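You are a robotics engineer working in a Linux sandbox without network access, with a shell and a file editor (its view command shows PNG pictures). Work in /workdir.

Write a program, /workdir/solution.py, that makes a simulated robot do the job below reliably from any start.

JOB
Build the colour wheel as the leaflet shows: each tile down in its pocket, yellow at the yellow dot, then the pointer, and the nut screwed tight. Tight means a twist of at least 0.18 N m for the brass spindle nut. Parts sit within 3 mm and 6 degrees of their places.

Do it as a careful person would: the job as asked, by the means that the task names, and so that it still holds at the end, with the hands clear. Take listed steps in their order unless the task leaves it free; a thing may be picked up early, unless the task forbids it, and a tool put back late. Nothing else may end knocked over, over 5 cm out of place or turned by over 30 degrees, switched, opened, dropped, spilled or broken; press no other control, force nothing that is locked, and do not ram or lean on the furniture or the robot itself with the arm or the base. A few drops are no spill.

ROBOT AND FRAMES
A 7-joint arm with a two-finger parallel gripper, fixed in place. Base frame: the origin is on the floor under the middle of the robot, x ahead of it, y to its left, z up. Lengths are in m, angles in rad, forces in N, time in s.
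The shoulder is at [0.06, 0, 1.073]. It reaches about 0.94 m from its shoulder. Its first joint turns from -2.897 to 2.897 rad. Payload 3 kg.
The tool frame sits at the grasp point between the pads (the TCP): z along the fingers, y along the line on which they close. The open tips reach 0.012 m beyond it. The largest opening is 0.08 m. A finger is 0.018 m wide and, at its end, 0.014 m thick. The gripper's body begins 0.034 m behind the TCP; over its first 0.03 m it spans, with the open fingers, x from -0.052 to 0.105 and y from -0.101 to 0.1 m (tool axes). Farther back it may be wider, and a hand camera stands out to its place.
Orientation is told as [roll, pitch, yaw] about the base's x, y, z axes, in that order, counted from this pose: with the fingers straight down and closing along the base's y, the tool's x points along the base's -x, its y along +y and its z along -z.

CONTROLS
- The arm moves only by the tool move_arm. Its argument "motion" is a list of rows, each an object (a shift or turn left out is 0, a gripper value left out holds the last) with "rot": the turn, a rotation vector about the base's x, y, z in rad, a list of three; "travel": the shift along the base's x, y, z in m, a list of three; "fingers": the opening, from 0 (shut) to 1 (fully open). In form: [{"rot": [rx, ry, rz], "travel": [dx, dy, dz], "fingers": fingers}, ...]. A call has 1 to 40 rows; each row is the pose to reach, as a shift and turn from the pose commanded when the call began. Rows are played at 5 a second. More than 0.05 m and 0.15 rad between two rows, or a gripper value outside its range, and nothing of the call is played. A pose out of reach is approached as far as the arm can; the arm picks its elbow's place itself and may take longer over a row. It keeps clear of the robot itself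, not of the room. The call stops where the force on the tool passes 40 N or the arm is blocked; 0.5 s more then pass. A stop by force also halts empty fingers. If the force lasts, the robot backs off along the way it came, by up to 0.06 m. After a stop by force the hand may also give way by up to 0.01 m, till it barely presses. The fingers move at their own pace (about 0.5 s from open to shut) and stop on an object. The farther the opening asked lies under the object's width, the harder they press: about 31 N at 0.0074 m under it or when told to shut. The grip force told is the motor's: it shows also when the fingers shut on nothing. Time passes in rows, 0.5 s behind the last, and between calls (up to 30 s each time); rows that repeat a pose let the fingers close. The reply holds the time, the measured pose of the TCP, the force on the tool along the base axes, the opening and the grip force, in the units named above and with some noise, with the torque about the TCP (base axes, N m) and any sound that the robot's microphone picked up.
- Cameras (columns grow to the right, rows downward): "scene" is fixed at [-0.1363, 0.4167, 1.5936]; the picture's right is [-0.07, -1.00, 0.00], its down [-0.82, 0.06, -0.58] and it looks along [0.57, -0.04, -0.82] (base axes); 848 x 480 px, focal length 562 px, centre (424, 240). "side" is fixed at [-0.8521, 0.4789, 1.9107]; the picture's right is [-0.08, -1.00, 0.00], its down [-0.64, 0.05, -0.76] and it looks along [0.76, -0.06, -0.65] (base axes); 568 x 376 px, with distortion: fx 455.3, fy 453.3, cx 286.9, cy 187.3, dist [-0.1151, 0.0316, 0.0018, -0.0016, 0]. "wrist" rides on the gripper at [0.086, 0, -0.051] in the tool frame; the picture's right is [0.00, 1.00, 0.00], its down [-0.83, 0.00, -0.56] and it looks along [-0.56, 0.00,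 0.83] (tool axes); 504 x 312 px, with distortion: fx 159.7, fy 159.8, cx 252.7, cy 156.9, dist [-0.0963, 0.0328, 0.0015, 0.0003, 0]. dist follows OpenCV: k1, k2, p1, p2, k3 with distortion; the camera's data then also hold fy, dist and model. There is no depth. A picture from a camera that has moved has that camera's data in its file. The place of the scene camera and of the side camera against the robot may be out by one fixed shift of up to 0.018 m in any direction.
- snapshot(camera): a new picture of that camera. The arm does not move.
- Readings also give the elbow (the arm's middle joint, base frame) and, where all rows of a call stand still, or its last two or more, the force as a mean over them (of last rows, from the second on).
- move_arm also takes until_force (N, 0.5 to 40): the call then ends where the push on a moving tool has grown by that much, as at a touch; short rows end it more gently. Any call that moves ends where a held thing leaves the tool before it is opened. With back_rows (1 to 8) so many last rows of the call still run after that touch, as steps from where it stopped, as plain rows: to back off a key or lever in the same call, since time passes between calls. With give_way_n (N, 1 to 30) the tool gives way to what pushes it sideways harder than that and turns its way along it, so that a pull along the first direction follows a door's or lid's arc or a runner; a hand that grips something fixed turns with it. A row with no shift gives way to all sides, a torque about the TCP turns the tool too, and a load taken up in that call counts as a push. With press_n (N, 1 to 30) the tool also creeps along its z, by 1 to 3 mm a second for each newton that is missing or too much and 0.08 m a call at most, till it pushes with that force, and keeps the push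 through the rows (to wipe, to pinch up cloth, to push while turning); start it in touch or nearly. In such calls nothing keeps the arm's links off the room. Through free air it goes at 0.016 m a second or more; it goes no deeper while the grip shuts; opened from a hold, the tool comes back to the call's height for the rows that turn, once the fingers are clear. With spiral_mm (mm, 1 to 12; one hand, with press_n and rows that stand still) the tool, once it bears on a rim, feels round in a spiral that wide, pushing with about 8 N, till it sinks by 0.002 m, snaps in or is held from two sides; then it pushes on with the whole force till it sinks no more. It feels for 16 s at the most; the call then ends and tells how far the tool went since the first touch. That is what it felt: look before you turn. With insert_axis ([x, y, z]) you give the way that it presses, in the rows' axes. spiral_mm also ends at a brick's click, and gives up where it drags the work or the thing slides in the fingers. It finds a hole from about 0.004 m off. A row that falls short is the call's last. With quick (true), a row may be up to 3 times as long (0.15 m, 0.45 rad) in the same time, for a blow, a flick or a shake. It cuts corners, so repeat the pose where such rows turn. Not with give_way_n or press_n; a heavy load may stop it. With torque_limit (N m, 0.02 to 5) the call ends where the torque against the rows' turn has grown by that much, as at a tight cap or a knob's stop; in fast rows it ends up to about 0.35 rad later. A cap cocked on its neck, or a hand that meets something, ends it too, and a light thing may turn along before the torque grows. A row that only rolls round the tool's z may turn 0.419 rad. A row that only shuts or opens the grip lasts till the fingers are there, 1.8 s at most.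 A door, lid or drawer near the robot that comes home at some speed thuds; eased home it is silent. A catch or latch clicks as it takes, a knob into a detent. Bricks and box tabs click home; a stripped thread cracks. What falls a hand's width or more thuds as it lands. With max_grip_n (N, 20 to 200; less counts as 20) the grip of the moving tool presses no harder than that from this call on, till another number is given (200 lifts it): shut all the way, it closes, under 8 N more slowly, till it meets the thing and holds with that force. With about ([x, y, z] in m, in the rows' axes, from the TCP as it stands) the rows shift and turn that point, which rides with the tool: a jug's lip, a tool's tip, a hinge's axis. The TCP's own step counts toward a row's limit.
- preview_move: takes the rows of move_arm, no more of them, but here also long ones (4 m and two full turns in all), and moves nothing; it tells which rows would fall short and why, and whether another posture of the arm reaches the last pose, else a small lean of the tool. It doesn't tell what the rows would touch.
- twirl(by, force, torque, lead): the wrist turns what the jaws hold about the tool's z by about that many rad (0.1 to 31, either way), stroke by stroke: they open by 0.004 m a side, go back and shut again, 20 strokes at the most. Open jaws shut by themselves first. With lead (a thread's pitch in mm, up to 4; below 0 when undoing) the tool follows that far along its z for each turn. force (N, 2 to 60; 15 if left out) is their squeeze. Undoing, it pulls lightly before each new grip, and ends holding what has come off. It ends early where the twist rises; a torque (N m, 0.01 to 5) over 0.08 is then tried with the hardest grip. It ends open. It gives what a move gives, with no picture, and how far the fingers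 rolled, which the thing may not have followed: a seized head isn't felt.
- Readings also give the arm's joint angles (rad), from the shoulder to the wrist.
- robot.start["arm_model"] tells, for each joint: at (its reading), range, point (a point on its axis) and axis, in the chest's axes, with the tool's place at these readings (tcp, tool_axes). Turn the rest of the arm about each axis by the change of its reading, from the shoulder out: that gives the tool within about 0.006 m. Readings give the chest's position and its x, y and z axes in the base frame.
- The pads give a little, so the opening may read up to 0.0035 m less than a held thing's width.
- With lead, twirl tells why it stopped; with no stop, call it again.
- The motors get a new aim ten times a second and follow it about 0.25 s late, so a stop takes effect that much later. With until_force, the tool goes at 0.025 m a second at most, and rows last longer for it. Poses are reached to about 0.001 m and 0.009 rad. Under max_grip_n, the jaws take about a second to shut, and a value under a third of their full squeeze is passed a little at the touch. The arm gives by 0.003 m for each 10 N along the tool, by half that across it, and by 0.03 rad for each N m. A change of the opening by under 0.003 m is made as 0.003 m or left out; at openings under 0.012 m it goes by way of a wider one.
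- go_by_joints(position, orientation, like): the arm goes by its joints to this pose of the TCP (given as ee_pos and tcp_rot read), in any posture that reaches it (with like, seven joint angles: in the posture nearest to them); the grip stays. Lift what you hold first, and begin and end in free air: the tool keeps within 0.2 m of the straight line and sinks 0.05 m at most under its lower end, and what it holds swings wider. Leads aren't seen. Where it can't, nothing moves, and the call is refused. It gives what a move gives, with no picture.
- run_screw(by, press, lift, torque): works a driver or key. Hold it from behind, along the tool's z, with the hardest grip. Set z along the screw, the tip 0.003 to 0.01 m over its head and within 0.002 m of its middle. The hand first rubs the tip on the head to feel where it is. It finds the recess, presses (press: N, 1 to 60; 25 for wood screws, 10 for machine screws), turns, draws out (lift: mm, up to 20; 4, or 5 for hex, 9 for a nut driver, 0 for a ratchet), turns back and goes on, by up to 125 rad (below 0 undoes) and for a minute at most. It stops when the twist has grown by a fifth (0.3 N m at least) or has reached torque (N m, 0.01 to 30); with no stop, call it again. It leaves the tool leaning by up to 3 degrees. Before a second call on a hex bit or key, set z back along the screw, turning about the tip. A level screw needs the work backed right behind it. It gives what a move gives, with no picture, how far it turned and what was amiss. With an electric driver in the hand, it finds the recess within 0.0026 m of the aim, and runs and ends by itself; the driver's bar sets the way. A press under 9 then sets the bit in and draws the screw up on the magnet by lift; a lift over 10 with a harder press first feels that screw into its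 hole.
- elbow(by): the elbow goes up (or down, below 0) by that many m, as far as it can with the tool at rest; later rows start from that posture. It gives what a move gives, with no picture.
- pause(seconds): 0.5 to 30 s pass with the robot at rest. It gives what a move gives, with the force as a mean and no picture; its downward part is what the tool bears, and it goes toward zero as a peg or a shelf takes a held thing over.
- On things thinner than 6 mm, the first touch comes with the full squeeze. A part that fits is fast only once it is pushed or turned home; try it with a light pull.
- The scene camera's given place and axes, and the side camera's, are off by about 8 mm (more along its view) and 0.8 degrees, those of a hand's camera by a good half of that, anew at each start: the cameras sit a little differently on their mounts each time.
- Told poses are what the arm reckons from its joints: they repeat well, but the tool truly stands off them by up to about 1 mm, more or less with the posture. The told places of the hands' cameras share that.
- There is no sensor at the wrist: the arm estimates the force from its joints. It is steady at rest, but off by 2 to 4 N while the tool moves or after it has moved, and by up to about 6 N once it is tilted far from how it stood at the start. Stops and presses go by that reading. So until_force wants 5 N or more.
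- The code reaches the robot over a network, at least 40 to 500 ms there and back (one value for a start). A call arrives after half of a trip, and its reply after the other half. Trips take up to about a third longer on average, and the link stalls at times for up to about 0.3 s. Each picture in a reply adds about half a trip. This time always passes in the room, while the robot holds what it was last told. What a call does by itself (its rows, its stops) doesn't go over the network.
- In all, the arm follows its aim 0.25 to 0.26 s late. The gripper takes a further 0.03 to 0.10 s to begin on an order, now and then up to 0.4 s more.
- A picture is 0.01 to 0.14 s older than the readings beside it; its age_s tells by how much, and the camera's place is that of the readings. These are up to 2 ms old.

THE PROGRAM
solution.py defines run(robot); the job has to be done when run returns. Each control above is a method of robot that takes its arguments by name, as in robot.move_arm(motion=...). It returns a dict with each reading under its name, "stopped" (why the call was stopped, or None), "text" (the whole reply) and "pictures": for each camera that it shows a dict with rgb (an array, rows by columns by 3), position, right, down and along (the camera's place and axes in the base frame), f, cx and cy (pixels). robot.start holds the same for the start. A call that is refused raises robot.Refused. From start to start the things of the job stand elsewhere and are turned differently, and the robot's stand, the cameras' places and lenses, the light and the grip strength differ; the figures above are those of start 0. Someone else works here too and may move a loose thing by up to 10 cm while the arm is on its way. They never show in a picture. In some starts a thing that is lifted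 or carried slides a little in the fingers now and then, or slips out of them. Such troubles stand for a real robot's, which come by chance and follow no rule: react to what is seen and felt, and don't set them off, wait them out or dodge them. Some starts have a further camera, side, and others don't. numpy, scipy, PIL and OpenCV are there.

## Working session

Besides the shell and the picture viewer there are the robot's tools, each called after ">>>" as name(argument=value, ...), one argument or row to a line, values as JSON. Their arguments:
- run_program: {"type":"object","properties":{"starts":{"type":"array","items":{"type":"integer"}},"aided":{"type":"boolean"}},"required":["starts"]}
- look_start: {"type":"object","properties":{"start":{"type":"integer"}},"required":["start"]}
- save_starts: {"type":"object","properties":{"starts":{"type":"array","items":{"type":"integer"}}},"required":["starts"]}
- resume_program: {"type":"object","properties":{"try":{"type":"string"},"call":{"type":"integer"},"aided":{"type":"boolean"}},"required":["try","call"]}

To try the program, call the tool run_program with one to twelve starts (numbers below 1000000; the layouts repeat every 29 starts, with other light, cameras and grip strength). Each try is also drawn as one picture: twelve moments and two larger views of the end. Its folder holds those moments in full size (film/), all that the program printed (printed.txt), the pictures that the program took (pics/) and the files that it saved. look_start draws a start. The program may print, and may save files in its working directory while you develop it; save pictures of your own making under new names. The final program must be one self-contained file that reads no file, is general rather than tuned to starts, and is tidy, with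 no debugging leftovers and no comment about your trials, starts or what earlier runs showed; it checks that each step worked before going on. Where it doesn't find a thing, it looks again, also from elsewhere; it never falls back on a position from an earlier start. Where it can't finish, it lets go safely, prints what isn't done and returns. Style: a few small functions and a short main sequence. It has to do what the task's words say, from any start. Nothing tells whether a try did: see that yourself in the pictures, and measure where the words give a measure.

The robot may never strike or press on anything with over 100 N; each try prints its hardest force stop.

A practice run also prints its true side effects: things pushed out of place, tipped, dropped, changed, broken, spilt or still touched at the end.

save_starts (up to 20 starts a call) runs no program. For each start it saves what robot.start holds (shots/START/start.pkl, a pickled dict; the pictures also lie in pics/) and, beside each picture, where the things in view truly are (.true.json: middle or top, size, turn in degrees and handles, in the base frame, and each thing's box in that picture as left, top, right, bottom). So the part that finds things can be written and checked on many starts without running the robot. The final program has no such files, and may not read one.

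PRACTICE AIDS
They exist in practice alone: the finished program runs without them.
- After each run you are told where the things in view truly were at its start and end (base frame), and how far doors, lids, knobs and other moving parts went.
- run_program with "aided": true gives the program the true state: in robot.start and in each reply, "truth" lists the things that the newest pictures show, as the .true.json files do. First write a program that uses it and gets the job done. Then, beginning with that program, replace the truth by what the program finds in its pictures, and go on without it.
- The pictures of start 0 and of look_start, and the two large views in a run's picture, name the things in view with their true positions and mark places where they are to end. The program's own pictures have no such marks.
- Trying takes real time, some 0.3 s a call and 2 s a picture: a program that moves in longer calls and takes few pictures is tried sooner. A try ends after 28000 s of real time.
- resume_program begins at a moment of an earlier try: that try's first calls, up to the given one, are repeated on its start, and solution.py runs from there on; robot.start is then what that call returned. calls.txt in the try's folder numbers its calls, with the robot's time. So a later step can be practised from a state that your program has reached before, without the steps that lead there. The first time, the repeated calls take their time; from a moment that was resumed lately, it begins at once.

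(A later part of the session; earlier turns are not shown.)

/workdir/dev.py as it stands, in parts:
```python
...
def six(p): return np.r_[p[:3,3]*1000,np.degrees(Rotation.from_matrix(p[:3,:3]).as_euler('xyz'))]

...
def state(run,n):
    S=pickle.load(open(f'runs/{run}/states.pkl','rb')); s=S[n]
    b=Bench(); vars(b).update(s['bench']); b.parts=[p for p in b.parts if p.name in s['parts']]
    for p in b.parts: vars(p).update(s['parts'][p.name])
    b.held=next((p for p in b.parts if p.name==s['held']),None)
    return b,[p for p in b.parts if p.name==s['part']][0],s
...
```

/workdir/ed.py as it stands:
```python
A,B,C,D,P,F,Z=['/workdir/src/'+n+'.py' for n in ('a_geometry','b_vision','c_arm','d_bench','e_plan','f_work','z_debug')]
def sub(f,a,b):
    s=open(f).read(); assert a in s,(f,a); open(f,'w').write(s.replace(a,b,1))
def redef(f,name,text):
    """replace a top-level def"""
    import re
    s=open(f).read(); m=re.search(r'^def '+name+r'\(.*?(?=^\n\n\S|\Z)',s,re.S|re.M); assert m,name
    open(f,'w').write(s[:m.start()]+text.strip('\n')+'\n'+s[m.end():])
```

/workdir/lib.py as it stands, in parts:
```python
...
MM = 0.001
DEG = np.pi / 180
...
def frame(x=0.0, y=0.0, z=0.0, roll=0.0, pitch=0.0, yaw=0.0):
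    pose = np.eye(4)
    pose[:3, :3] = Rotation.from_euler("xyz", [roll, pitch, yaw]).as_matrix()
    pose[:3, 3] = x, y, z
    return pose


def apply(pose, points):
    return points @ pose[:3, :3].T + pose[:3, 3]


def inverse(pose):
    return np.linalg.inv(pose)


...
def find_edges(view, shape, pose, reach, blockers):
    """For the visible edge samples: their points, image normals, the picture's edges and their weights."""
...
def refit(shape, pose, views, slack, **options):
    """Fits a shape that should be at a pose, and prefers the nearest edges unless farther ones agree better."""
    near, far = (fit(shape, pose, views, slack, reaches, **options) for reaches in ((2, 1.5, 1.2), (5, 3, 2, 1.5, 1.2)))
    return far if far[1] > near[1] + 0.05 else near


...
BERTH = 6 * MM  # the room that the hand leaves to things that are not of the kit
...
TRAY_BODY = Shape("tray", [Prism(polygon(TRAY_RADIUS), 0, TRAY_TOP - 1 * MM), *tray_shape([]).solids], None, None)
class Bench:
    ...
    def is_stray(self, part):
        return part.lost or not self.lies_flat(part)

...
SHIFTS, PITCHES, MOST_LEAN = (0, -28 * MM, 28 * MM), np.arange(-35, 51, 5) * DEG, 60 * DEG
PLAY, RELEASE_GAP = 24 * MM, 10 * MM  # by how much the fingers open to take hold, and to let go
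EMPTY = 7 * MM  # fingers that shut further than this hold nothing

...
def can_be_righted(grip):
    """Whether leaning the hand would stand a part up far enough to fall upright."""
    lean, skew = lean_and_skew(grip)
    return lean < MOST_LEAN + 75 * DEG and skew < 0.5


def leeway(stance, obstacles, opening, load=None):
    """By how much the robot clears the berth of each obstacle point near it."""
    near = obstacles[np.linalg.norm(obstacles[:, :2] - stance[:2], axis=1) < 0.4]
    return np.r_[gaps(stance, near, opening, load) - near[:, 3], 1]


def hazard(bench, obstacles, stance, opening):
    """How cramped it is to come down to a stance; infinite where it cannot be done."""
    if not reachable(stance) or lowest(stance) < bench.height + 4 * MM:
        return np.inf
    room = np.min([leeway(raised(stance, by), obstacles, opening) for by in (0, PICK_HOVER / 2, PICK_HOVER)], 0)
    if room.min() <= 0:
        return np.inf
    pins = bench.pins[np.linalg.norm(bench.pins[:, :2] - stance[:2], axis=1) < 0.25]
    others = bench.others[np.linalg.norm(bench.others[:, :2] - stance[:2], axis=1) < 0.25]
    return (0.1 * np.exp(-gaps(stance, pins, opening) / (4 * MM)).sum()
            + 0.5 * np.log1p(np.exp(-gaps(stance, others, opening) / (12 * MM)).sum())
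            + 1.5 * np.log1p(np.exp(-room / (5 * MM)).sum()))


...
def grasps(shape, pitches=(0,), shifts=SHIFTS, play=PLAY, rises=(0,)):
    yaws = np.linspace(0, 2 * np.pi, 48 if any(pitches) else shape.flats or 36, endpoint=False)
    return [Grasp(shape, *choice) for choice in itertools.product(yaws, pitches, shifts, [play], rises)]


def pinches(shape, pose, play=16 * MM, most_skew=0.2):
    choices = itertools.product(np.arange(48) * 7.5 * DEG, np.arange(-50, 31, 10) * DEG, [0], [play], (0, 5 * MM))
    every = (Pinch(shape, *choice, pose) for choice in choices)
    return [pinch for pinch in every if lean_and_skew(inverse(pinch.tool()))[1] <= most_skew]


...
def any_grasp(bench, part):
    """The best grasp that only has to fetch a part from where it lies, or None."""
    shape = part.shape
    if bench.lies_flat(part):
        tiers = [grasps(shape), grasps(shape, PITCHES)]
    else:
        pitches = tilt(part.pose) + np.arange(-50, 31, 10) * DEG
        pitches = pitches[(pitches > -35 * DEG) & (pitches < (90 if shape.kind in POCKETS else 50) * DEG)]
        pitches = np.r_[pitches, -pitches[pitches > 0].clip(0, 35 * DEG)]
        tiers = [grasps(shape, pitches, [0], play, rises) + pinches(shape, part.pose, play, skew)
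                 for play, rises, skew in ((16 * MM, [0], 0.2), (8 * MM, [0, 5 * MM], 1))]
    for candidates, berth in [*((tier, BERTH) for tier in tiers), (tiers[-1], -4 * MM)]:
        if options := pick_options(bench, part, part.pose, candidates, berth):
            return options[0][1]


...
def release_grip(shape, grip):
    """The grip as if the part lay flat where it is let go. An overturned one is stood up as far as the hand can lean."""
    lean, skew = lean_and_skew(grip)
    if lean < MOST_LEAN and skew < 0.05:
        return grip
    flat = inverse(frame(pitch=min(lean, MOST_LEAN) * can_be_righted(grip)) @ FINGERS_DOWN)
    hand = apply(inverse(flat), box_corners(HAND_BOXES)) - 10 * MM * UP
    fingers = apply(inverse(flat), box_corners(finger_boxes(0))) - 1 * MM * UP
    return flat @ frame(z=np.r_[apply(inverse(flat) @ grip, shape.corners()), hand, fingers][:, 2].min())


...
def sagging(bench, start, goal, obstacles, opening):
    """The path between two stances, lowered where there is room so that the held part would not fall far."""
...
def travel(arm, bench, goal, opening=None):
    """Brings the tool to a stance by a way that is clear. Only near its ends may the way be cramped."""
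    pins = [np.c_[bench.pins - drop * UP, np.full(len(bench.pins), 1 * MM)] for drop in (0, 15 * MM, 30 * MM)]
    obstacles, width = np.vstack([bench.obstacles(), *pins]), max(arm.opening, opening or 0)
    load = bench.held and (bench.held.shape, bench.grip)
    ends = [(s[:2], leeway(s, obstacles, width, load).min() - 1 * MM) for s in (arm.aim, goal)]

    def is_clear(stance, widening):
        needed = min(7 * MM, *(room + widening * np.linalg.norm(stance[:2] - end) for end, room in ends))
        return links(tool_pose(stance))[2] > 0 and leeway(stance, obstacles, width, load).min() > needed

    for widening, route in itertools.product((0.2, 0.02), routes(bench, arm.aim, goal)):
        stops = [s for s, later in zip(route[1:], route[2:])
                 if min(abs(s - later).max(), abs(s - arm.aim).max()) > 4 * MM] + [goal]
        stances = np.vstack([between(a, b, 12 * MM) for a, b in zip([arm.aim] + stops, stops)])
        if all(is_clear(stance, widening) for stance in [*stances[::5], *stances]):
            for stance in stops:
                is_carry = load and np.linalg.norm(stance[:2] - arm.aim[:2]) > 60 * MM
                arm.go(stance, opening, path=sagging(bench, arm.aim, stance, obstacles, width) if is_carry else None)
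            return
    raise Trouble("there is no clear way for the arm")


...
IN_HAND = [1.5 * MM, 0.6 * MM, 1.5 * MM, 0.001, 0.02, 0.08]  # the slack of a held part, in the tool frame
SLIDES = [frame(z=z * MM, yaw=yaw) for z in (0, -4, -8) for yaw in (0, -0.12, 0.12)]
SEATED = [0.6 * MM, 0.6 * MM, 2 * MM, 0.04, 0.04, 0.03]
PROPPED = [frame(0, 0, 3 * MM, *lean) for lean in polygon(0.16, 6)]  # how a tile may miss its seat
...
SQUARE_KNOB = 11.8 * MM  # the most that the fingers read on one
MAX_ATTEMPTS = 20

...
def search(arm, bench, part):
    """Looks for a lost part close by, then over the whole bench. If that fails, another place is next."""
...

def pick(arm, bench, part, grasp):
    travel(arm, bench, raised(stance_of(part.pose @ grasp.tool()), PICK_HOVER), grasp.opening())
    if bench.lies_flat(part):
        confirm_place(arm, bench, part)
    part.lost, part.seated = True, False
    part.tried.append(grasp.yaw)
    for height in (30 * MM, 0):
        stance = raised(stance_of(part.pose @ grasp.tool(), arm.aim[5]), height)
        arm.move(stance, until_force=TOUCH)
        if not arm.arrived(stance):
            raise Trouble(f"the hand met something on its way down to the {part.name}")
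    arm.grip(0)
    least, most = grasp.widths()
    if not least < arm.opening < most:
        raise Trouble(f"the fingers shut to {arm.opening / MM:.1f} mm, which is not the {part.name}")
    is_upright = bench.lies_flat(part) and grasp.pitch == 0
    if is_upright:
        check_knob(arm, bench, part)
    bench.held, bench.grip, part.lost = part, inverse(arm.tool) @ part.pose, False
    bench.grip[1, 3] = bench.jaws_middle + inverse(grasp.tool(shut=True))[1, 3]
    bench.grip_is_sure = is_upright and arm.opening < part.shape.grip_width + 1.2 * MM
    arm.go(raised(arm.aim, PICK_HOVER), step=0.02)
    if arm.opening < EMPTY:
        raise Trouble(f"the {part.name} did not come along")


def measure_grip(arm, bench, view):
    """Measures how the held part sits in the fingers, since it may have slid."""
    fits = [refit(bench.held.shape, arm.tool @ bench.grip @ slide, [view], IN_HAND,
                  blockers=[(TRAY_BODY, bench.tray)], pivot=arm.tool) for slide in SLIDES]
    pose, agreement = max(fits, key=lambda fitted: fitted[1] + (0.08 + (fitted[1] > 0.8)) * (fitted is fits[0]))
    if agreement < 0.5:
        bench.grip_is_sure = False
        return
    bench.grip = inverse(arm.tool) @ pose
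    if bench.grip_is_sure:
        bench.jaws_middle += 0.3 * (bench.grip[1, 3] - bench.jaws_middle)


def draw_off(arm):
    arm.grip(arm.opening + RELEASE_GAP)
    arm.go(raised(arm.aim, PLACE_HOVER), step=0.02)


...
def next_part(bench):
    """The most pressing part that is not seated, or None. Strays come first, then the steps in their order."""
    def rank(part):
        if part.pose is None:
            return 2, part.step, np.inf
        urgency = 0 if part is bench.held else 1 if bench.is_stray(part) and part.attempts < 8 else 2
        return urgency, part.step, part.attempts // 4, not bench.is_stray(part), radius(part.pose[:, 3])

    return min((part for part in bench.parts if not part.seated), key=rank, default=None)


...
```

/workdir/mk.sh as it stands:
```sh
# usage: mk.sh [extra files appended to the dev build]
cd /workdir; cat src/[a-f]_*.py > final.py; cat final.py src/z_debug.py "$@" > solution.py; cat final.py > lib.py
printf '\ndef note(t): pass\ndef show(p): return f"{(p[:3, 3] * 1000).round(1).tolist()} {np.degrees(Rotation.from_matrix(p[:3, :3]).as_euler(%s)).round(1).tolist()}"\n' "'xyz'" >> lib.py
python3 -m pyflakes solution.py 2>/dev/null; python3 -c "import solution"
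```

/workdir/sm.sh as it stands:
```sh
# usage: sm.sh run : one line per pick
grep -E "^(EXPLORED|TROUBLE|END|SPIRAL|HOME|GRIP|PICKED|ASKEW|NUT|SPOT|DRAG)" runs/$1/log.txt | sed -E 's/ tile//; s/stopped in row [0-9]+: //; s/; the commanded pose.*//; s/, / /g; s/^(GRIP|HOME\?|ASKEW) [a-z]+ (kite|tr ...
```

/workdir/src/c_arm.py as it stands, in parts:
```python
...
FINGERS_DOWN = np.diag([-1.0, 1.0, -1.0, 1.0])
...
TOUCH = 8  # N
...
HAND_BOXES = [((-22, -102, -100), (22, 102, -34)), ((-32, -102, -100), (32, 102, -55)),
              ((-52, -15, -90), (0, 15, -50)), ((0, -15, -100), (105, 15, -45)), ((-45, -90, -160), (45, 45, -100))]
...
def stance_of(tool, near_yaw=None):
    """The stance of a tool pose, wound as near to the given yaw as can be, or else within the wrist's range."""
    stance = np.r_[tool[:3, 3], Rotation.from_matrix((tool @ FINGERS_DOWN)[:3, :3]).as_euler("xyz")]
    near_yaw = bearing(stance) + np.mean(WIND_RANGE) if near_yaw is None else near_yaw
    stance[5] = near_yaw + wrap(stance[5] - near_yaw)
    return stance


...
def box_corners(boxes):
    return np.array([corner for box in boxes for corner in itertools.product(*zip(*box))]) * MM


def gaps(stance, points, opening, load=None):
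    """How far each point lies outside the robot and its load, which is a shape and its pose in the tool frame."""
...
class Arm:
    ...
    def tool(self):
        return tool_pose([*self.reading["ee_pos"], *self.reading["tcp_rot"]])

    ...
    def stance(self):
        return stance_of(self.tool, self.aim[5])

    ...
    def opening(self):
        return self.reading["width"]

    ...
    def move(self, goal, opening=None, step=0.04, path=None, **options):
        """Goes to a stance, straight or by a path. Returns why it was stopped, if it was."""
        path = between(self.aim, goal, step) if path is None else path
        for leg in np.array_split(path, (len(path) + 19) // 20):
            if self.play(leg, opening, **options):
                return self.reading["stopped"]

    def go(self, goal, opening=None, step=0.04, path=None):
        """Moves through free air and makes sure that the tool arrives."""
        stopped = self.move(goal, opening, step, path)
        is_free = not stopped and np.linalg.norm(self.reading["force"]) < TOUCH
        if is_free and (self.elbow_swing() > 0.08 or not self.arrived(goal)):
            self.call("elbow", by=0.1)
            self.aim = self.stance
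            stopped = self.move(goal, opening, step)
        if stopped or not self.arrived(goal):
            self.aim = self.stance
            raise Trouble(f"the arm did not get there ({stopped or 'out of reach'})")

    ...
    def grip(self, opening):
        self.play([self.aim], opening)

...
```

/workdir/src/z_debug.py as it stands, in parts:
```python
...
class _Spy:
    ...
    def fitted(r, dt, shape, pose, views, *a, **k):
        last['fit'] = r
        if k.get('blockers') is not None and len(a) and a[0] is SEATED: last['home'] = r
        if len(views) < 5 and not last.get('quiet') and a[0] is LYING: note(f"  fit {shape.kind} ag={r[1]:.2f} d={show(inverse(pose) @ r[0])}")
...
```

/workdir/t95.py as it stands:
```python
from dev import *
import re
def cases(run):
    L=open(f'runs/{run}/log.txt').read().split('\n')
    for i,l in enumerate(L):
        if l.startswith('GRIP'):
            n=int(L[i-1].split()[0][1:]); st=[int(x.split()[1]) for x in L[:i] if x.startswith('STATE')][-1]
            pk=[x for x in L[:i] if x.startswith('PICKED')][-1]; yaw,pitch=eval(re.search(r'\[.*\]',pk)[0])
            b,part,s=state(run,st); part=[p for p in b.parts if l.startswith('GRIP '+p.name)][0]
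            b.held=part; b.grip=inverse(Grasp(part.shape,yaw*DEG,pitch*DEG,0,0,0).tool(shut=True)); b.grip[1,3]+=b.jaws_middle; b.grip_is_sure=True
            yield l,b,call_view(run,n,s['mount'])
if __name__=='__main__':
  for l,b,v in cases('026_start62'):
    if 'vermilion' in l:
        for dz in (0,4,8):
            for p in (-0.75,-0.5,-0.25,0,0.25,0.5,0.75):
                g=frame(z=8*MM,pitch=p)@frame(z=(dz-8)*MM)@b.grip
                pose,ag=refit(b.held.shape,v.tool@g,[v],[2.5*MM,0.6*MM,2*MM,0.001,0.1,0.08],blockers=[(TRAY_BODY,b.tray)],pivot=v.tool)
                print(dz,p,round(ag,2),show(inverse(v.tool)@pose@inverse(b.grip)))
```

```bash
cd /workdir && cat > e1.py <<'E'
from ed import *
sub(C,'''    def go(self, goal, opening=None, step=0.04, path=None):
        """Moves through free air and makes sure that the tool arrives."""
        stopped = self.move(goal, opening, step, path)
''','''    def go(self, goal, opening=None, step=0.04, path=None, gently=False):
        """Moves through free air and makes sure that the tool arrives. Going gently, it stops at a touch."""
        options = {"until_force": 1.5 * TOUCH} if gently else {}
        stopped = self.move(goal, opening, step, path, **options)
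''')
sub(C,'''            stopped = self.move(goal, opening, step)
''','''            stopped = self.move(goal, opening, step, **options)
''')
sub(P,'''                is_carry = load and np.linalg.norm(stance[:2] - arm.aim[:2]) > 60 * MM
                arm.go(stance, opening, path=sagging(bench, arm.aim, stance, obstacles, width) if is_carry else None)
''','''                is_carry = load and np.linalg.norm(stance[:2] - arm.aim[:2]) > 60 * MM
                path = sagging(bench, arm.aim, stance, obstacles, width) if is_carry else None
                arm.go(stance, opening, path=path, gently=leeway(stance, obstacles, width, load).min() < 0)
''')
sub(P,'''    others = bench.others[np.linalg.norm(bench.others[:, :2] - stance[:2], axis=1) < 0.25]
    return (0.1 * np.exp(-gaps(stance, pins, opening) / (4 * MM)).sum()
            + 0.5 * np.log1p(np.exp(-gaps(stance, others, opening) / (12 * MM)).sum())
''','''    others = gaps(stance, bench.others[np.linalg.norm(bench.others[:, :2] - stance[:2], axis=1) < 0.25], opening)
    return (0.1 * np.exp(-gaps(stance, pins, opening).clip(0) / (4 * MM)).sum()
            + 0.5 * np.log1p(np.exp(-others / (12 * MM)).sum()) - 600 * others.min(initial=0)
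''')
sub(P,'''    for candidates, berth in [*((tier, BERTH) for tier in tiers), (tiers[-1], -4 * MM)]:''','''    for candidates, berth in [*((tier, BERTH) for tier in tiers), (tiers[-1], -MAP_EXCESS)]:''')
sub(P,'''EMPTY = 7 * MM ''','''MAP_EXCESS = 18 * MM  # by how much other things may look larger in the survey than they are
EMPTY = 7 * MM ''')
sub(P,'''def pinches(shape, pose, play=16 * MM, most_skew=0.2):
    choices = itertools.product(np.arange(48) * 7.5 * DEG, np.arange(-50, 31, 10) * DEG, [0], [play], (0, 5 * MM))
''','''def pinches(shape, pose, play=16 * MM, rises=(0, 5 * MM), most_skew=0.2):
    choices = itertools.product(np.arange(48) * 7.5 * DEG, np.arange(-50, 31, 10) * DEG, [0], [play], rises)
''')
sub(P,'''        tiers = [grasps(shape, pitches, [0], play, rises) + pinches(shape, part.pose, play, skew)
                 for play, rises, skew in ((16 * MM, [0], 0.2), (8 * MM, [0, 5 * MM], 1))]
''','''        rises = np.array([0, 5, 10]) * MM
        tiers = [grasps(shape, pitches, [0], 16 * MM) + pinches(shape, part.pose),
                 grasps(shape, pitches, [0], 8 * MM, rises[:2]) + pinches(shape, part.pose, 8 * MM, rises, 1)]
''')
sub(F,'''def pick(arm, bench, part, grasp):
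    travel(''','''def pick(arm, bench, part, grasp):
    part.tried.append(grasp.yaw)
    travel(''')
sub(F,'''    part.lost, part.seated = True, False
    part.tried.append(grasp.yaw)
''','''    part.lost, part.seated = True, False
''')
sub(F,'''SLIDES = [frame(z=z * MM, yaw=yaw) for z in (0, -4, -8) for yaw in (0, -0.12, 0.12)]
''','''SLIDES = [frame(z=z * MM, yaw=yaw) for z in (0, 4, 8) for yaw in (0, -0.12, 0.12)] + [
    frame(z=8 * MM, pitch=swing) @ frame(z=z * MM) for z in (-4, 0) for swing in np.linspace(-0.9, 0.9, 10)]
''')
redef(F,'measure_grip','''def measure_grip(arm, bench, view):
    """Measures how the held part sits in the fingers, since it may have slid or swung."""
    def measure(slide):
        return refit(bench.held.shape, arm.tool @ slide @ bench.grip, [view], IN_HAND,
                     blockers=[(TRAY_BODY, bench.tray)], pivot=arm.tool)

    pose, agreement = measure(SLIDES[0])
    if agreement < 0.8:
        slid = max(map(measure, SLIDES[1:]), key=lambda fitted: fitted[1])
        pose, agreement = slid if slid[1] > max(agreement + 0.08, 0.68) else (pose, agreement)
    if agreement < 0.5:
        bench.grip_is_sure = False
        return
    bench.grip = inverse(arm.tool) @ pose
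    if bench.grip_is_sure:
        bench.jaws_middle += 0.3 * (bench.grip[1, 3] - bench.jaws_middle)
''')
sub(F,'bench.is_stray(part) and part.attempts < 8','bench.is_stray(part) and part.attempts != 8')
sub(F,'''    """The most pressing part that is not seated, or None. Strays come first, then the steps in their order."""''','''    """The most pressing part that is not seated, or None.

    Strays come first, then the steps in their order. A stubborn stray once lets the rest of its step go ahead.
    """''')
sub(F,'MAX_ATTEMPTS = 20','MAX_ATTEMPTS = 26')
E
python3 e1.py; sh mk.sh; cat > t97.py <<'E'
from t95 import *
import types
for run in sys.argv[1:]:
  for l,b,v in cases(run):
    first=float(re.search(r' ([0-9.]+)/',l)[1])
    if first>0.72: continue
    g=b.grip; t=time.time(); measure_grip(types.SimpleNamespace(tool=v.tool),b,v)
    d=six(b.grip@inverse(g))
    if abs(d[2])>2.5 or abs(d[4])>3 or not b.grip_is_sure: print(run,l[5:],'->',d.round(1),b.grip_is_sure,round(time.time()-t,1))
    else: print('.',end='')
E
R=$(ls runs | grep ^026); (OMP_NUM_THREADS=1 python3 t97.py $(echo $R | cut -d' ' -f1-6) > o0.txt 2>&1 & OMP_NUM_THREADS=1 python3 t97.py $(echo $R | cut -d' ' -f7-12) > o1.txt 2>&1; wait); cat o0.txt o1.txt
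cat > t98.py <<'E'
from dev import *
for run,n in (('026_start57',379),('026_start58',250),('026_start62',316)):
    b,part,s=state(run,n)
    for k in range(4):
        g=any_grasp(b,part); st=stance_of(part.pose@g.tool()); part.tried.append(g.yaw)
        print(run,type(g).__name__,round(g.yaw/DEG),round(g.pitch/DEG),g.shift,g.rise,round(gaps(st,b.others,g.opening()).min()*1000,1))
E
python3 t98.py
```

```text
...026_start54 violet ring tile 0.60/0.71 [0.1, 0.0, 0.2] [0.3, 2.3, 2.4] -> [-2.5  0.   1.7 -0.   6.2  1. ] True 0.8
...026_start55 red kite tile 0.69/0.73 [2.4, 1.1, 1.8] [-0.0, 1.3, 2.5] -> [-1.6  0.2  6.  -0.   5.7  3.6] True 1.4
...026_start55 orange ring tile 0.61/0.69 [0.2, -0.5, -0.7] [0.0, 0.9, -0.5] -> [-1.8  0.2  0.3 -0.   5.5 -0.4] True 1.5
026_start55 green ring tile 0.17/0.83 [1.1, 0.2, 6.3] [-0.0, -0.4, 2.4] -> [ 0.4  0.3  6.7 -0.  -0.   2.3] True 1.0
.........026_start58 magenta ring tile 0.55/0.75 [0.7, 0.2, -1.7] [0.2, 1.9, 1.2] -> [-1.3 -0.3  0.2  0.   6.4 -0.4] True 2.0
.026_start59 violet ring tile 0.61/0.70 [0.2, -0.1, -0.4] [0.1, 0.3, 0.6] -> [-1.7 -0.2  0.5  0.   6.4 -0.5] True 1.3
.026_start60 yellow kite tile 0.70/0.70 [-0.7, 0.1, 1.1] [0.0, 1.3, 4.5] -> [-1.4  0.1  1.5  0.   5.7  5. ] True 1.6
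026_start60 violet triangle tile 0.21/0.72 [0.7, 0.0, 5.8] [-0.0, 1.5, 0.1] -> [0. 0. 0. 0. 0. 0.] False 1.3
.026_start60 violet ring tile 0.69/0.76 [0.7, -0.2, 0.7] [0.0, -0.1, -5.4] -> [-1.4  0.3  2.2 -0.   6.6 -5.4] True 0.8
.026_start60 magenta ring tile 0.57/0.70 [-0.6, -0.1, -0.4] [0.0, -0.3, -1.2] -> [-2.2  0.   1.1 -0.   6.4 -0.9] True 1.4
..026_start62 yellow kite tile 0.40/0.80 [-0.8, 0.2, 8.7] [-0.0, 0.3, 7.2] -> [-1.3  0.   8.1 -0.   5.3  7.6] True 1.0
026_start62 orange ring tile 0.68/0.68 [-0.0, -0.3, -0.4] [0.0, 1.8, 0.4] -> [-1.8  0.1  0.3  0.   5.4 -0.8] True 1.0
.026_start62 violet ring tile 0.61/0.78 [0.1, 0.2, -0.9] [-0.3, 2.0, -0.4] -> [-2.1  0.4  0.9 -0.   6.   0.4] True 1.4
026_start62 magenta ring tile 0.59/0.72 [0.6, 0.0, -1.0] [0.2, 1.8, 1.6] -> [-2.7  0.2  0.6 -0.   6.2 -0. ] True 1.1
026_start62 vermilion ring tile 0.33/0.65 [0.3, 0.2, 8.4] [-0.1, -0.5, 3.5] -> [-1.1 -0.2  4.7 -0.  41.8  4.6] True 0.7
......026_start63 magenta ring tile 0.59/0.71 [1.2, 0.2, -1.1] [-0.2, 1.6, -1.4] -> [-1.7 -0.1  0.4  0.   6.3 -0.1] True 1.3
..026_start64 magenta ring tile 0.70/0.81 [-1.2, -0.7, 1.6] [0.0, 0.1, -0.3] -> [-1.8  0.6  0.9 -0.   6.4  0.6] True 1.2
.026_start68 magenta ring tile 0.66/0.84 [-1.7, 0.4, 1.8] [-0.0, -0.3, 0.5] -> [-1.7 -0.2  0.8  0.   6.1  0.1] True 1.7
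.026_start57 Grasp 7 -30 0.028 0 -8.6
026_start57 Grasp 150 35 0.028 0 -11.1
026_start57 Grasp 7 -30 0.028 0 -8.6
026_start57 Grasp 150 35 0.028 0 -11.1
026_start58 Grasp 247 45 -0.028 0 -1.3
026_start58 Grasp 247 45 -0.028 0 -1.3
026_start58 Grasp 247 45 -0.028 0 -1.3
026_start58 Grasp 232 50 0 0 -6.3
026_start62 Pinch 120 -20 0 0.01 52.6
026_start62 Pinch 120 -20 0 0.01 52.6
026_start62 Pinch 120 -20 0 0.01 52.6
026_start62 Pinch 120 -20 0 0.01 52.6
```

```bash
cd /workdir && cat > e1.py <<'E'
from ed import *
sub(F,'''for z in (-4, 0) for swing in np.linspace(-0.9, 0.9, 10)]''','''for z in (-4, 0) for swing in np.r_[-9:-2:2, 3:10:2] / 10]''')
E
python3 e1.py; sh mk.sh; sed -i 's/first>0.72/first>0.8/' t97.py
R=$(ls runs | grep ^026); (OMP_NUM_THREADS=1 python3 t97.py $(echo $R | cut -d' ' -f1-6) > o0.txt 2>&1 & OMP_NUM_THREADS=1 python3 t97.py $(echo $R | cut -d' ' -f7-12) > o1.txt 2>&1; wait); cat o0.txt o1.txt
```

```text
.........026_start55 red kite tile 0.69/0.73 [2.4, 1.1, 1.8] [-0.0, 1.3, 2.5] -> [-0.   0.3  5.9  0.  -0.2  2.1] True 0.7
.....026_start55 green ring tile 0.17/0.83 [1.1, 0.2, 6.3] [-0.0, -0.4, 2.4] -> [ 0.4  0.3  6.7 -0.  -0.   2.3] True 0.6
..........................026_start58 magenta ring tile 0.55/0.75 [0.7, 0.2, -1.7] [0.2, 1.9, 1.2] -> [  0.7  -0.    8.    0.  -51.4  -0.8] True 0.6
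..........026_start60 violet triangle tile 0.21/0.72 [0.7, 0.0, 5.8] [-0.0, 1.5, 0.1] -> [0. 0. 0. 0. 0. 0.] False 0.8
................026_start62 yellow kite tile 0.40/0.80 [-0.8, 0.2, 8.7] [-0.0, 0.3, 7.2] -> [-1.   0.4  8.5 -0.1  0.5  7.1] True 0.5
....026_start62 violet ring tile 0.61/0.78 [0.1, 0.2, -0.9] [-0.3, 2.0, -0.4] -> [-1.6  0.2  6.3 -0.  52.3  0.4] True 0.9
..026_start62 vermilion ring tile 0.33/0.65 [0.3, 0.2, 8.4] [-0.1, -0.5, 3.5] -> [-1.1 -0.2  4.7 -0.  41.8  4.6] True 0.5
........................
```

```bash
cd /workdir && cat > t99.py <<'E'
from t95 import *
for run in sys.argv[1:]:
  for l,b,v in cases(run):
    first=float(re.search(r' ([0-9.]+)/',l)[1])
    if first>0.8: continue
    r=[refit(b.held.shape,v.tool@s@b.grip,[v],IN_HAND,blockers=[(TRAY_BODY,b.tray)],pivot=v.tool) for s in SLIDES]
    a=np.array([x[1] for x in r]); k=9+a[9:].argmax()
    if a[k]>a[:9].max()-0.02: print(run,l[5:26],round(a[0],2),a[:9].max().round(2),a[k].round(2),six(inverse(v.tool)@r[k][0]@inverse(b.grip))[4].round(),len(find_edges(v,b.held.shape,r[k][0],1.2,[])[0]),len(find_edges(v,b.held.shape,r[0][0],1.2,[])[0]))
E
R=$(ls runs | grep -E "^02[56]"); (OMP_NUM_THREADS=1 python3 t99.py $(echo $R | cut -d' ' -f1-12) > o0.txt 2>&1 & OMP_NUM_THREADS=1 python3 t99.py $(echo $R | cut -d' ' -f13-24) > o1.txt 2>&1; wait); cat o0.txt o1.txt | tail -30
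```

```text
Traceback (most recent call last):
  File "/workdir/t99.py", line 3, in <module>
    for l,b,v in cases(run):
                 ~~~~~^^^^^
  File "/workdir/t95.py", line 7, in cases
    n=int(L[i-1].split()[0][1:]); st=[int(x.split()[1]) for x in L[:i] if x.startswith('STATE')][-1]
ValueError: invalid literal for int() with base 10: 'it'
026_start54 violet ring tile 0.60 0.67 0.67 0.68 51.0 86 66
026_start57 violet triangle tile  0.71 0.72 0.73 46.0 144 120
026_start58 magenta ring tile 0.5 0.6 0.6 0.74 -51.0 36 63
026_start61 yellow ring tile 0.74 0.7 0.7 0.69 -52.0 36 78
026_start62 violet ring tile 0.61 0.62 0.69 0.71 52.0 84 65
026_start62 vermilion ring tile 0 0.44 0.48 0.89 42.0 123 61
026_start64 violet triangle tile  0.68 0.68 0.72 48.0 144 121
026_start68 indigo ring tile 0.75 0.67 0.71 0.7 17.0 67 66
```

```bash
cd /workdir && cat > e1.py <<'E'
from ed import *
sub(F,'''SLIDES = [frame(z=z * MM, yaw=yaw) for z in (0, 4, 8) for yaw in (0, -0.12, 0.12)] + [
    frame(z=8 * MM, pitch=swing) @ frame(z=z * MM) for z in (-4, 0) for swing in np.r_[-9:-2:2, 3:10:2] / 10]
''','''SLIDES = [frame(z=z * MM, yaw=yaw) for z in (0, 4, 8) for yaw in (0, -0.12, 0.12)]
SWINGS = [frame(z=8 * MM, pitch=side * swing) @ frame(z=z * MM)
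          for z in (-4, 0) for side in (-1, 1) for swing in (0.3, 0.5, 0.7, 0.9)]
''')
redef(F,'measure_grip','''def measure_grip(arm, bench, view):
    """Measures how the held part sits in the fingers, since it may have slid or swung."""
    def measure(shift):
        return refit(bench.held.shape, arm.tool @ shift @ bench.grip, [view], IN_HAND,
                     blockers=[(TRAY_BODY, bench.tray)], pivot=arm.tool)

    pose, agreement = measure(np.eye(4))
    for shifts, margin in ((SLIDES, 0.08), (SWINGS, 0.18)):
        if agreement < 0.8:
            shifted = max(map(measure, shifts), key=lambda fitted: fitted[1])
            if shifted[1] > max(agreement, 0.6) + margin:
                pose, agreement = shifted
    if agreement < 0.5:
        bench.grip_is_sure = False
        return
    bench.grip = inverse(arm.tool) @ pose
    if bench.grip_is_sure:
        bench.jaws_middle += 0.3 * (bench.grip[1, 3] - bench.jaws_middle)
''')
E
python3 e1.py; sh mk.sh; python3 t97.py 026_start62 026_start58; ls src; sed -n 1,40p mkresume.py 2>/dev/null; ls *.py | grep -v "^t[0-9]"
```

```text
026_start62 yellow kite tile 0.40/0.80 [-0.8, 0.2, 8.7] [-0.0, 0.3, 7.2] -> [-1.   0.4  8.5 -0.1  0.5  7.1] True 0.8
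.......026_start62 vermilion ring tile 0.33/0.65 [0.3, 0.2, 8.4] [-0.1, -0.5, 3.5] -> [-1.1 -0.2  4.7 -0.  41.8  4.6] True 0.7
............a_geometry.py
b_vision.py
c_arm.py
d_bench.py
e_plan.py
f_work.py
y_exp.py
y_inject.py
z_debug.py
cases.py
contacts.py
dev.py
e1.py
e10.py
e11.py
e12.py
e13.py
e14.py
e15.py
e16.py
e2.py
e3.py
e4.py
e5.py
e6.py
e7.py
e8.py
e9.py
ed.py
edge.py
exp1.py
exp2.py
exp3.py
exp_head.py
final.py
final_v19.py
geo.py
lib.py
mkres.py
sheet.py
solution.py
```

```bash
cd /workdir && cat > e1.py <<'E'
from ed import *
sub(P,'''    if lean < MOST_LEAN and skew < 0.05:
        return grip
    flat = inverse(frame(pitch=min(lean, MOST_LEAN) * can_be_righted(grip)) @ FINGERS_DOWN)
''','''    if lean < MOST_LEAN and skew < 0.05 and apply(inverse(grip), box_corners(HAND_BOXES))[:, 2].min() > 4 * MM:
        return grip
    flat = inverse(frame(pitch=np.clip(lean, -MOST_LEAN / 2, MOST_LEAN) * can_be_righted(grip)) @ FINGERS_DOWN)
''')
E
python3 e1.py; sh mk.sh; cat mkres.py; grep -E "^STATE" runs/026_start62/log.txt | grep vermilion | head -3; sed -n 288,292p runs/026_start62/calls.txt | cut -c1-150
```

```text
# usage: mkres.py run call -> src/x_resume.py
import sys,pickle,base64
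s=pickle.load(open(f'runs/{sys.argv[1]}/states.pkl','rb'))[int(sys.argv[2])]
open('src/x_resume.py','w').write(f"\nRESUME = {base64.b64encode(pickle.dumps(s))!r}\n")
STATE 291 vermilion ring tile try 1
STATE 309 vermilion ring tile try 2
STATE 316 vermilion ring tile try 3
288 616.9 s move_arm
289 618.0 s move_arm
290 619.5 s move_arm
291 619.9 s snapshot
292 623.0 s move_arm
```

```bash
cd /workdir && python3 mkres.py 026_start57 379 && sh mk.sh src/x_resume.py
```

```text
(no output)
```

>>> resume_program(
  try="026_start57",
  call=379,
)

```text
start 57: the program ran to its end; ended at 973 s after 78 calls; force stops 0; side effects: none; picture: runs/027_start57/film.png
truly, at the start (base frame, m): yellow ring tile middle [0.291, 0.508, 0.754], turned -34.0 degrees; amber ring tile middle [0.493, 0.524, 0.754], turned -58.0 degrees; orange ring tile middle [0.268, 0.445, 0.754], turned -41.0 degrees; vermilion ring tile middle [0.444, 0.475, 0.754], turned -50.0 degrees; red ring tile middle [0.382, 0.731, 0.754], turned 8.0 degrees; magenta ring tile middle [0.374, 0.403, 0.754], turned -51.0 degrees; violet ring tile middle [0.298, 0.678, 0.754], turned 118.0 degrees; indigo ring tile middle [0.322, 0.368, 0.754], turned -56.0 degrees; blue ring tile middle [0.481, 0.699, 0.754], turned 128.0 degrees; teal ring tile middle [0.241, 0.614, 0.754], turned -29.0 degrees; green ring tile middle [0.189, 0.489, 0.754], turned 179.0 degrees; lime ring tile middle [0.443, 0.612, 0.754], turned 164.0 degrees; yellow kite tile middle [0.67, 0.183, 0.754], turned -63.0 degrees; orange triangle tile middle [0.781, 0.082, 0.754], turned -33.0 degrees; red kite tile middle [0.724, 0.256, 0.754], turned 138.0 degrees; violet triangle tile middle [0.665, -0.024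, 0.754], turned 173.0 degrees
truly, at the end (base frame, m): yellow ring tile middle [0.608, 0.397, 0.776], turned -44.0 degrees; amber ring tile middle [0.632, 0.356, 0.776], turned -75.0 degrees; orange ring tile middle [0.632, 0.308, 0.776], turned -105.0 degrees; vermilion ring tile middle [0.608, 0.267, 0.776], turned -135.0 degrees; red ring tile middle [0.567, 0.243, 0.776], turned -165.0 degrees; magenta ring tile middle [0.519, 0.243, 0.776], turned 165.0 degrees; violet ring tile middle [0.478, 0.266, 0.776], turned 135.0 degrees; indigo ring tile middle [0.454, 0.307, 0.776], turned 105.0 degrees; blue ring tile middle [0.455, 0.355, 0.776], turned 75.0 degrees; teal ring tile middle [0.478, 0.397, 0.776], turned 45.0 degrees; green ring tile middle [0.519, 0.421, 0.776], turned 15.0 degrees; lime ring tile middle [0.567, 0.421, 0.776], turned -15.0 degrees; yellow kite tile middle [0.569, 0.357, 0.776], turned -45.0 degrees; orange triangle tile middle [0.595, 0.318, 0.776], turned -105.0 degrees; red kite tile middle [0.552, 0.297, 0.776], turned -165.0 degrees; violet triangle tile middle [0.506, 0.294, 0.776], turned 135.0 degrees
The colour wheel is built and the nut is tight.
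```

```bash
cd /workdir && sh sm.sh 027_start57 500 | cut -c1-300 | tail -3; python3 mkres.py 026_start62 316 && sh mk.sh src/x_resume.py
```

```text
PICKED pointer [7.0 -30.0] 0.028 w=0.0205 | SPOT [802.7 193.5 740.8] [0.0 0.0 44.5] 2.0s | 
PICKED pointer [50.0 0.0] 0 w=0.0209 | GRIP pointer 0.68/0.68 [-0.8 0.4 -0.6] [-0.0 -0.5 -0.1] | HOME? pointer Y 0.73 [0.1 -0.4 -0.5] [-0.1 -0.0 0.4] | 
PICKED nut [60.0 0.0] 0 w=0.0295 | GRIP nut 0.91/0.91 [-1.0 0.1 -0.2] [-0.0 0.5 0.0] | NUT resists True z=0.8271 | HOME? nut Y 0.94 [0.1 -0.2 -0.1] [0.5 0.3 1.5] | END real 219s cpu 23s | 
```

>>> resume_program(
  try="026_start62",
  call=316,
)

```text
start 62: the program ran to its end; ended at 1306 s after 218 calls; force stops 0; side effects: none; picture: runs/028_start62/film.png
truly, at the start (base frame, m): yellow ring tile middle [0.562, 0.239, 0.754], turned -76.0 degrees; amber ring tile middle [0.716, 0.163, 0.754], turned -71.0 degrees; orange ring tile middle [0.494, 0.233, 0.754], turned 4.0 degrees; vermilion ring tile middle [0.652, 0.119, 0.754], turned -96.0 degrees; red ring tile middle [0.89, 0.306, 0.754], turned -151.0 degrees; magenta ring tile middle [0.573, 0.155, 0.754], turned 91.0 degrees; violet ring tile middle [0.716, 0.348, 0.754], turned 71.0 degrees; indigo ring tile middle [0.498, 0.146, 0.754], turned -89.0 degrees; blue ring tile middle [0.755, 0.266, 0.754], turned -126.0 degrees; teal ring tile middle [0.603, 0.33, 0.754], turned 144.0 degrees; green ring tile middle [0.477, 0.317, 0.754], turned 87.0 degrees; lime ring tile middle [0.688, 0.266, 0.754], turned -93.0 degrees; yellow kite tile middle [0.571, -0.23, 0.754], turned -80.0 degrees; orange triangle tile middle [0.631, -0.401, 0.754], turned 73.0 degrees; red kite tile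 middle [0.692, -0.238, 0.754], turned -69.0 degrees; violet triangle tile middle [0.521, -0.437, 0.754], turned 177.0 degrees
truly, at the end (base frame, m): yellow ring tile middle [0.712, -0.049, 0.776], turned -90.0 degrees; amber ring tile middle [0.7, -0.096, 0.776], turned -120.0 degrees; orange ring tile middle [0.666, -0.13, 0.776], turned -149.0 degrees; vermilion ring tile middle [0.62, -0.142, 0.776], turned -180.0 degrees; red ring tile middle [0.574, -0.13, 0.776], turned 150.0 degrees; magenta ring tile middle [0.54, -0.096, 0.776], turned 121.0 degrees; violet ring tile middle [0.528, -0.05, 0.776], turned 90.0 degrees; indigo ring tile middle [0.54, -0.004, 0.776], turned 60.0 degrees; blue ring tile middle [0.574, 0.03, 0.776], turned 30.0 degrees; teal ring tile middle [0.619, 0.043, 0.776], turned 0.0 degrees; green ring tile middle [0.666, 0.03, 0.776], turned -30.0 degrees; lime ring tile middle [0.7, -0.004, 0.776], turned -61.0 degrees; yellow kite tile middle [0.656, -0.05, 0.776], turned -91.0 degrees; orange triangle tile middle [0.647, -0.095, 0.776], turned -150.0 degrees; red kite tile middle [0.601, -0.081, 0.776], turned 150.0 degrees; violet triangle tile middle [0.567, -0.05, 0.776], turned 90.0 degrees
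the teal ring tile has shifted in the fingers; trying again
the arm did not get there (stopped in row 7: the held thing left the tool; the commanded pose is now the measured one); trying again
The colour wheel is built and the nut is tight.
```

```bash
cd /workdir && sh sm.sh 028_start62 260 | head -12; sh mk.sh
```

```text
PICKED vermilion ring [120.0 -20.0] 0 w=0.0112 | SPOT [559.9 -270.1 740.1] [0.0 0.0 58.9] 1.5s | ASKEW [-65.9 -241.5 18.1] [78.1 87.4 -129.0] 25s | 
PICKED vermilion ring [180.0 59.0] 0 w=0.0109 | SPOT [519.9 -270.1 740.1] [0.0 0.0 -128.9] 0.3s | 
PICKED teal ring [180.0 0.0] 0 w=0.0112 | SPOT [599.9 329.9 740.1] [0.0 0.0 -125.9] 0.3s | 
PICKED teal ring [180.0 0.0] 0 w=0.0112 | GRIP 0.96/0.96 [0.2 -0.2 -0.7] [0.0 -0.2 -0.1] | TROUBLE the teal ring has shifted in the fingers | SPOT [659.9 110.0 740.1] [0.0 0.0 96.2] 0.3s | 
PICKED teal ring [0.0 0.0] 0 w=0.0112 | GRIP 0.94/0.94 [0.2 0.6 -0.1] [-0.0 -0.7 0.3] | SPIRAL ok | HOME? Y 0.88 [0.0 0.5 0.2] [-0.1 0.2 0.5] | 
PICKED amber ring [0.0 0.0] 0 w=0.0112 | GRIP 0.94/0.94 [0.7 -0.4 -0.5] [-0.0 -0.3 -0.5] | SPIRAL ok | HOME? Y 0.92 [0.3 0.0 -0.2] [0.9 0.4 -0.0] | 
PICKED lime ring [0.0 0.0] 0 w=0.0112 | GRIP 0.64/0.71 [-0.1 0.1 -0.1] [-0.0 0.5 -0.7] | HOME? Y 0.89 [-0.4 -0.3 0.1] [0.6 -0.3 0.4] | 
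PICKED vermilion ring [180.0 0.0] 0 w=0.0112 | GRIP 0.92/0.92 [0.6 0.2 -0.5] [-0.0 -1.0 0.3] | HOME? Y 0.75 [-0.0 -0.1 -0.0] [-0.1 -0.6 0.7] | HOME? Y 0.96 [-0.4 0.0 -0.7] [0.2 0.6 -0.7] | HOME? Y 0.76 [-0.1 -0.5 -0.4] [0.2 1.0 0.8] | HOME? Y 0.86 [-0.1 0.1 -0
PICKED pointer [22.0 -30.0] 0.028 w=0.0204 | SPOT [740.1 -330.2 740.1] [0.0 0.0 31.7] 1.9s | TROUBLE the arm did not get there (the held thing left the tool | HOME? Y 0.94 [-0.4 0.0 -0.6] [0.1 0.7 -0.8] | HOME? Y 0.77 [-0.2 -0.6 -0.4] [0.2 1.2 0.6] | HOME? Y 0
PICKED pointer [60.0 0.0] 0 w=0.0211 | GRIP pointer 0.74/0.74 [-0.3 0.1 -0.5] [-0.0 -0.7 -0.4] | HOME? pointer Y 0.74 [0.2 -0.1 -0.1] [-0.4 -0.6 -1.1] | 
PICKED nut [0.0 0.0] 0 w=0.0272 | GRIP nut 0.96/0.96 [1.0 0.0 -0.1] [-0.0 -0.3 0.9] | NUT resists True z=0.8258 | HOME? nut Y 0.93 [-0.0 -0.1 -0.6] [-0.1 -0.1 -0.3] | END real 544s cpu 94s | 
```

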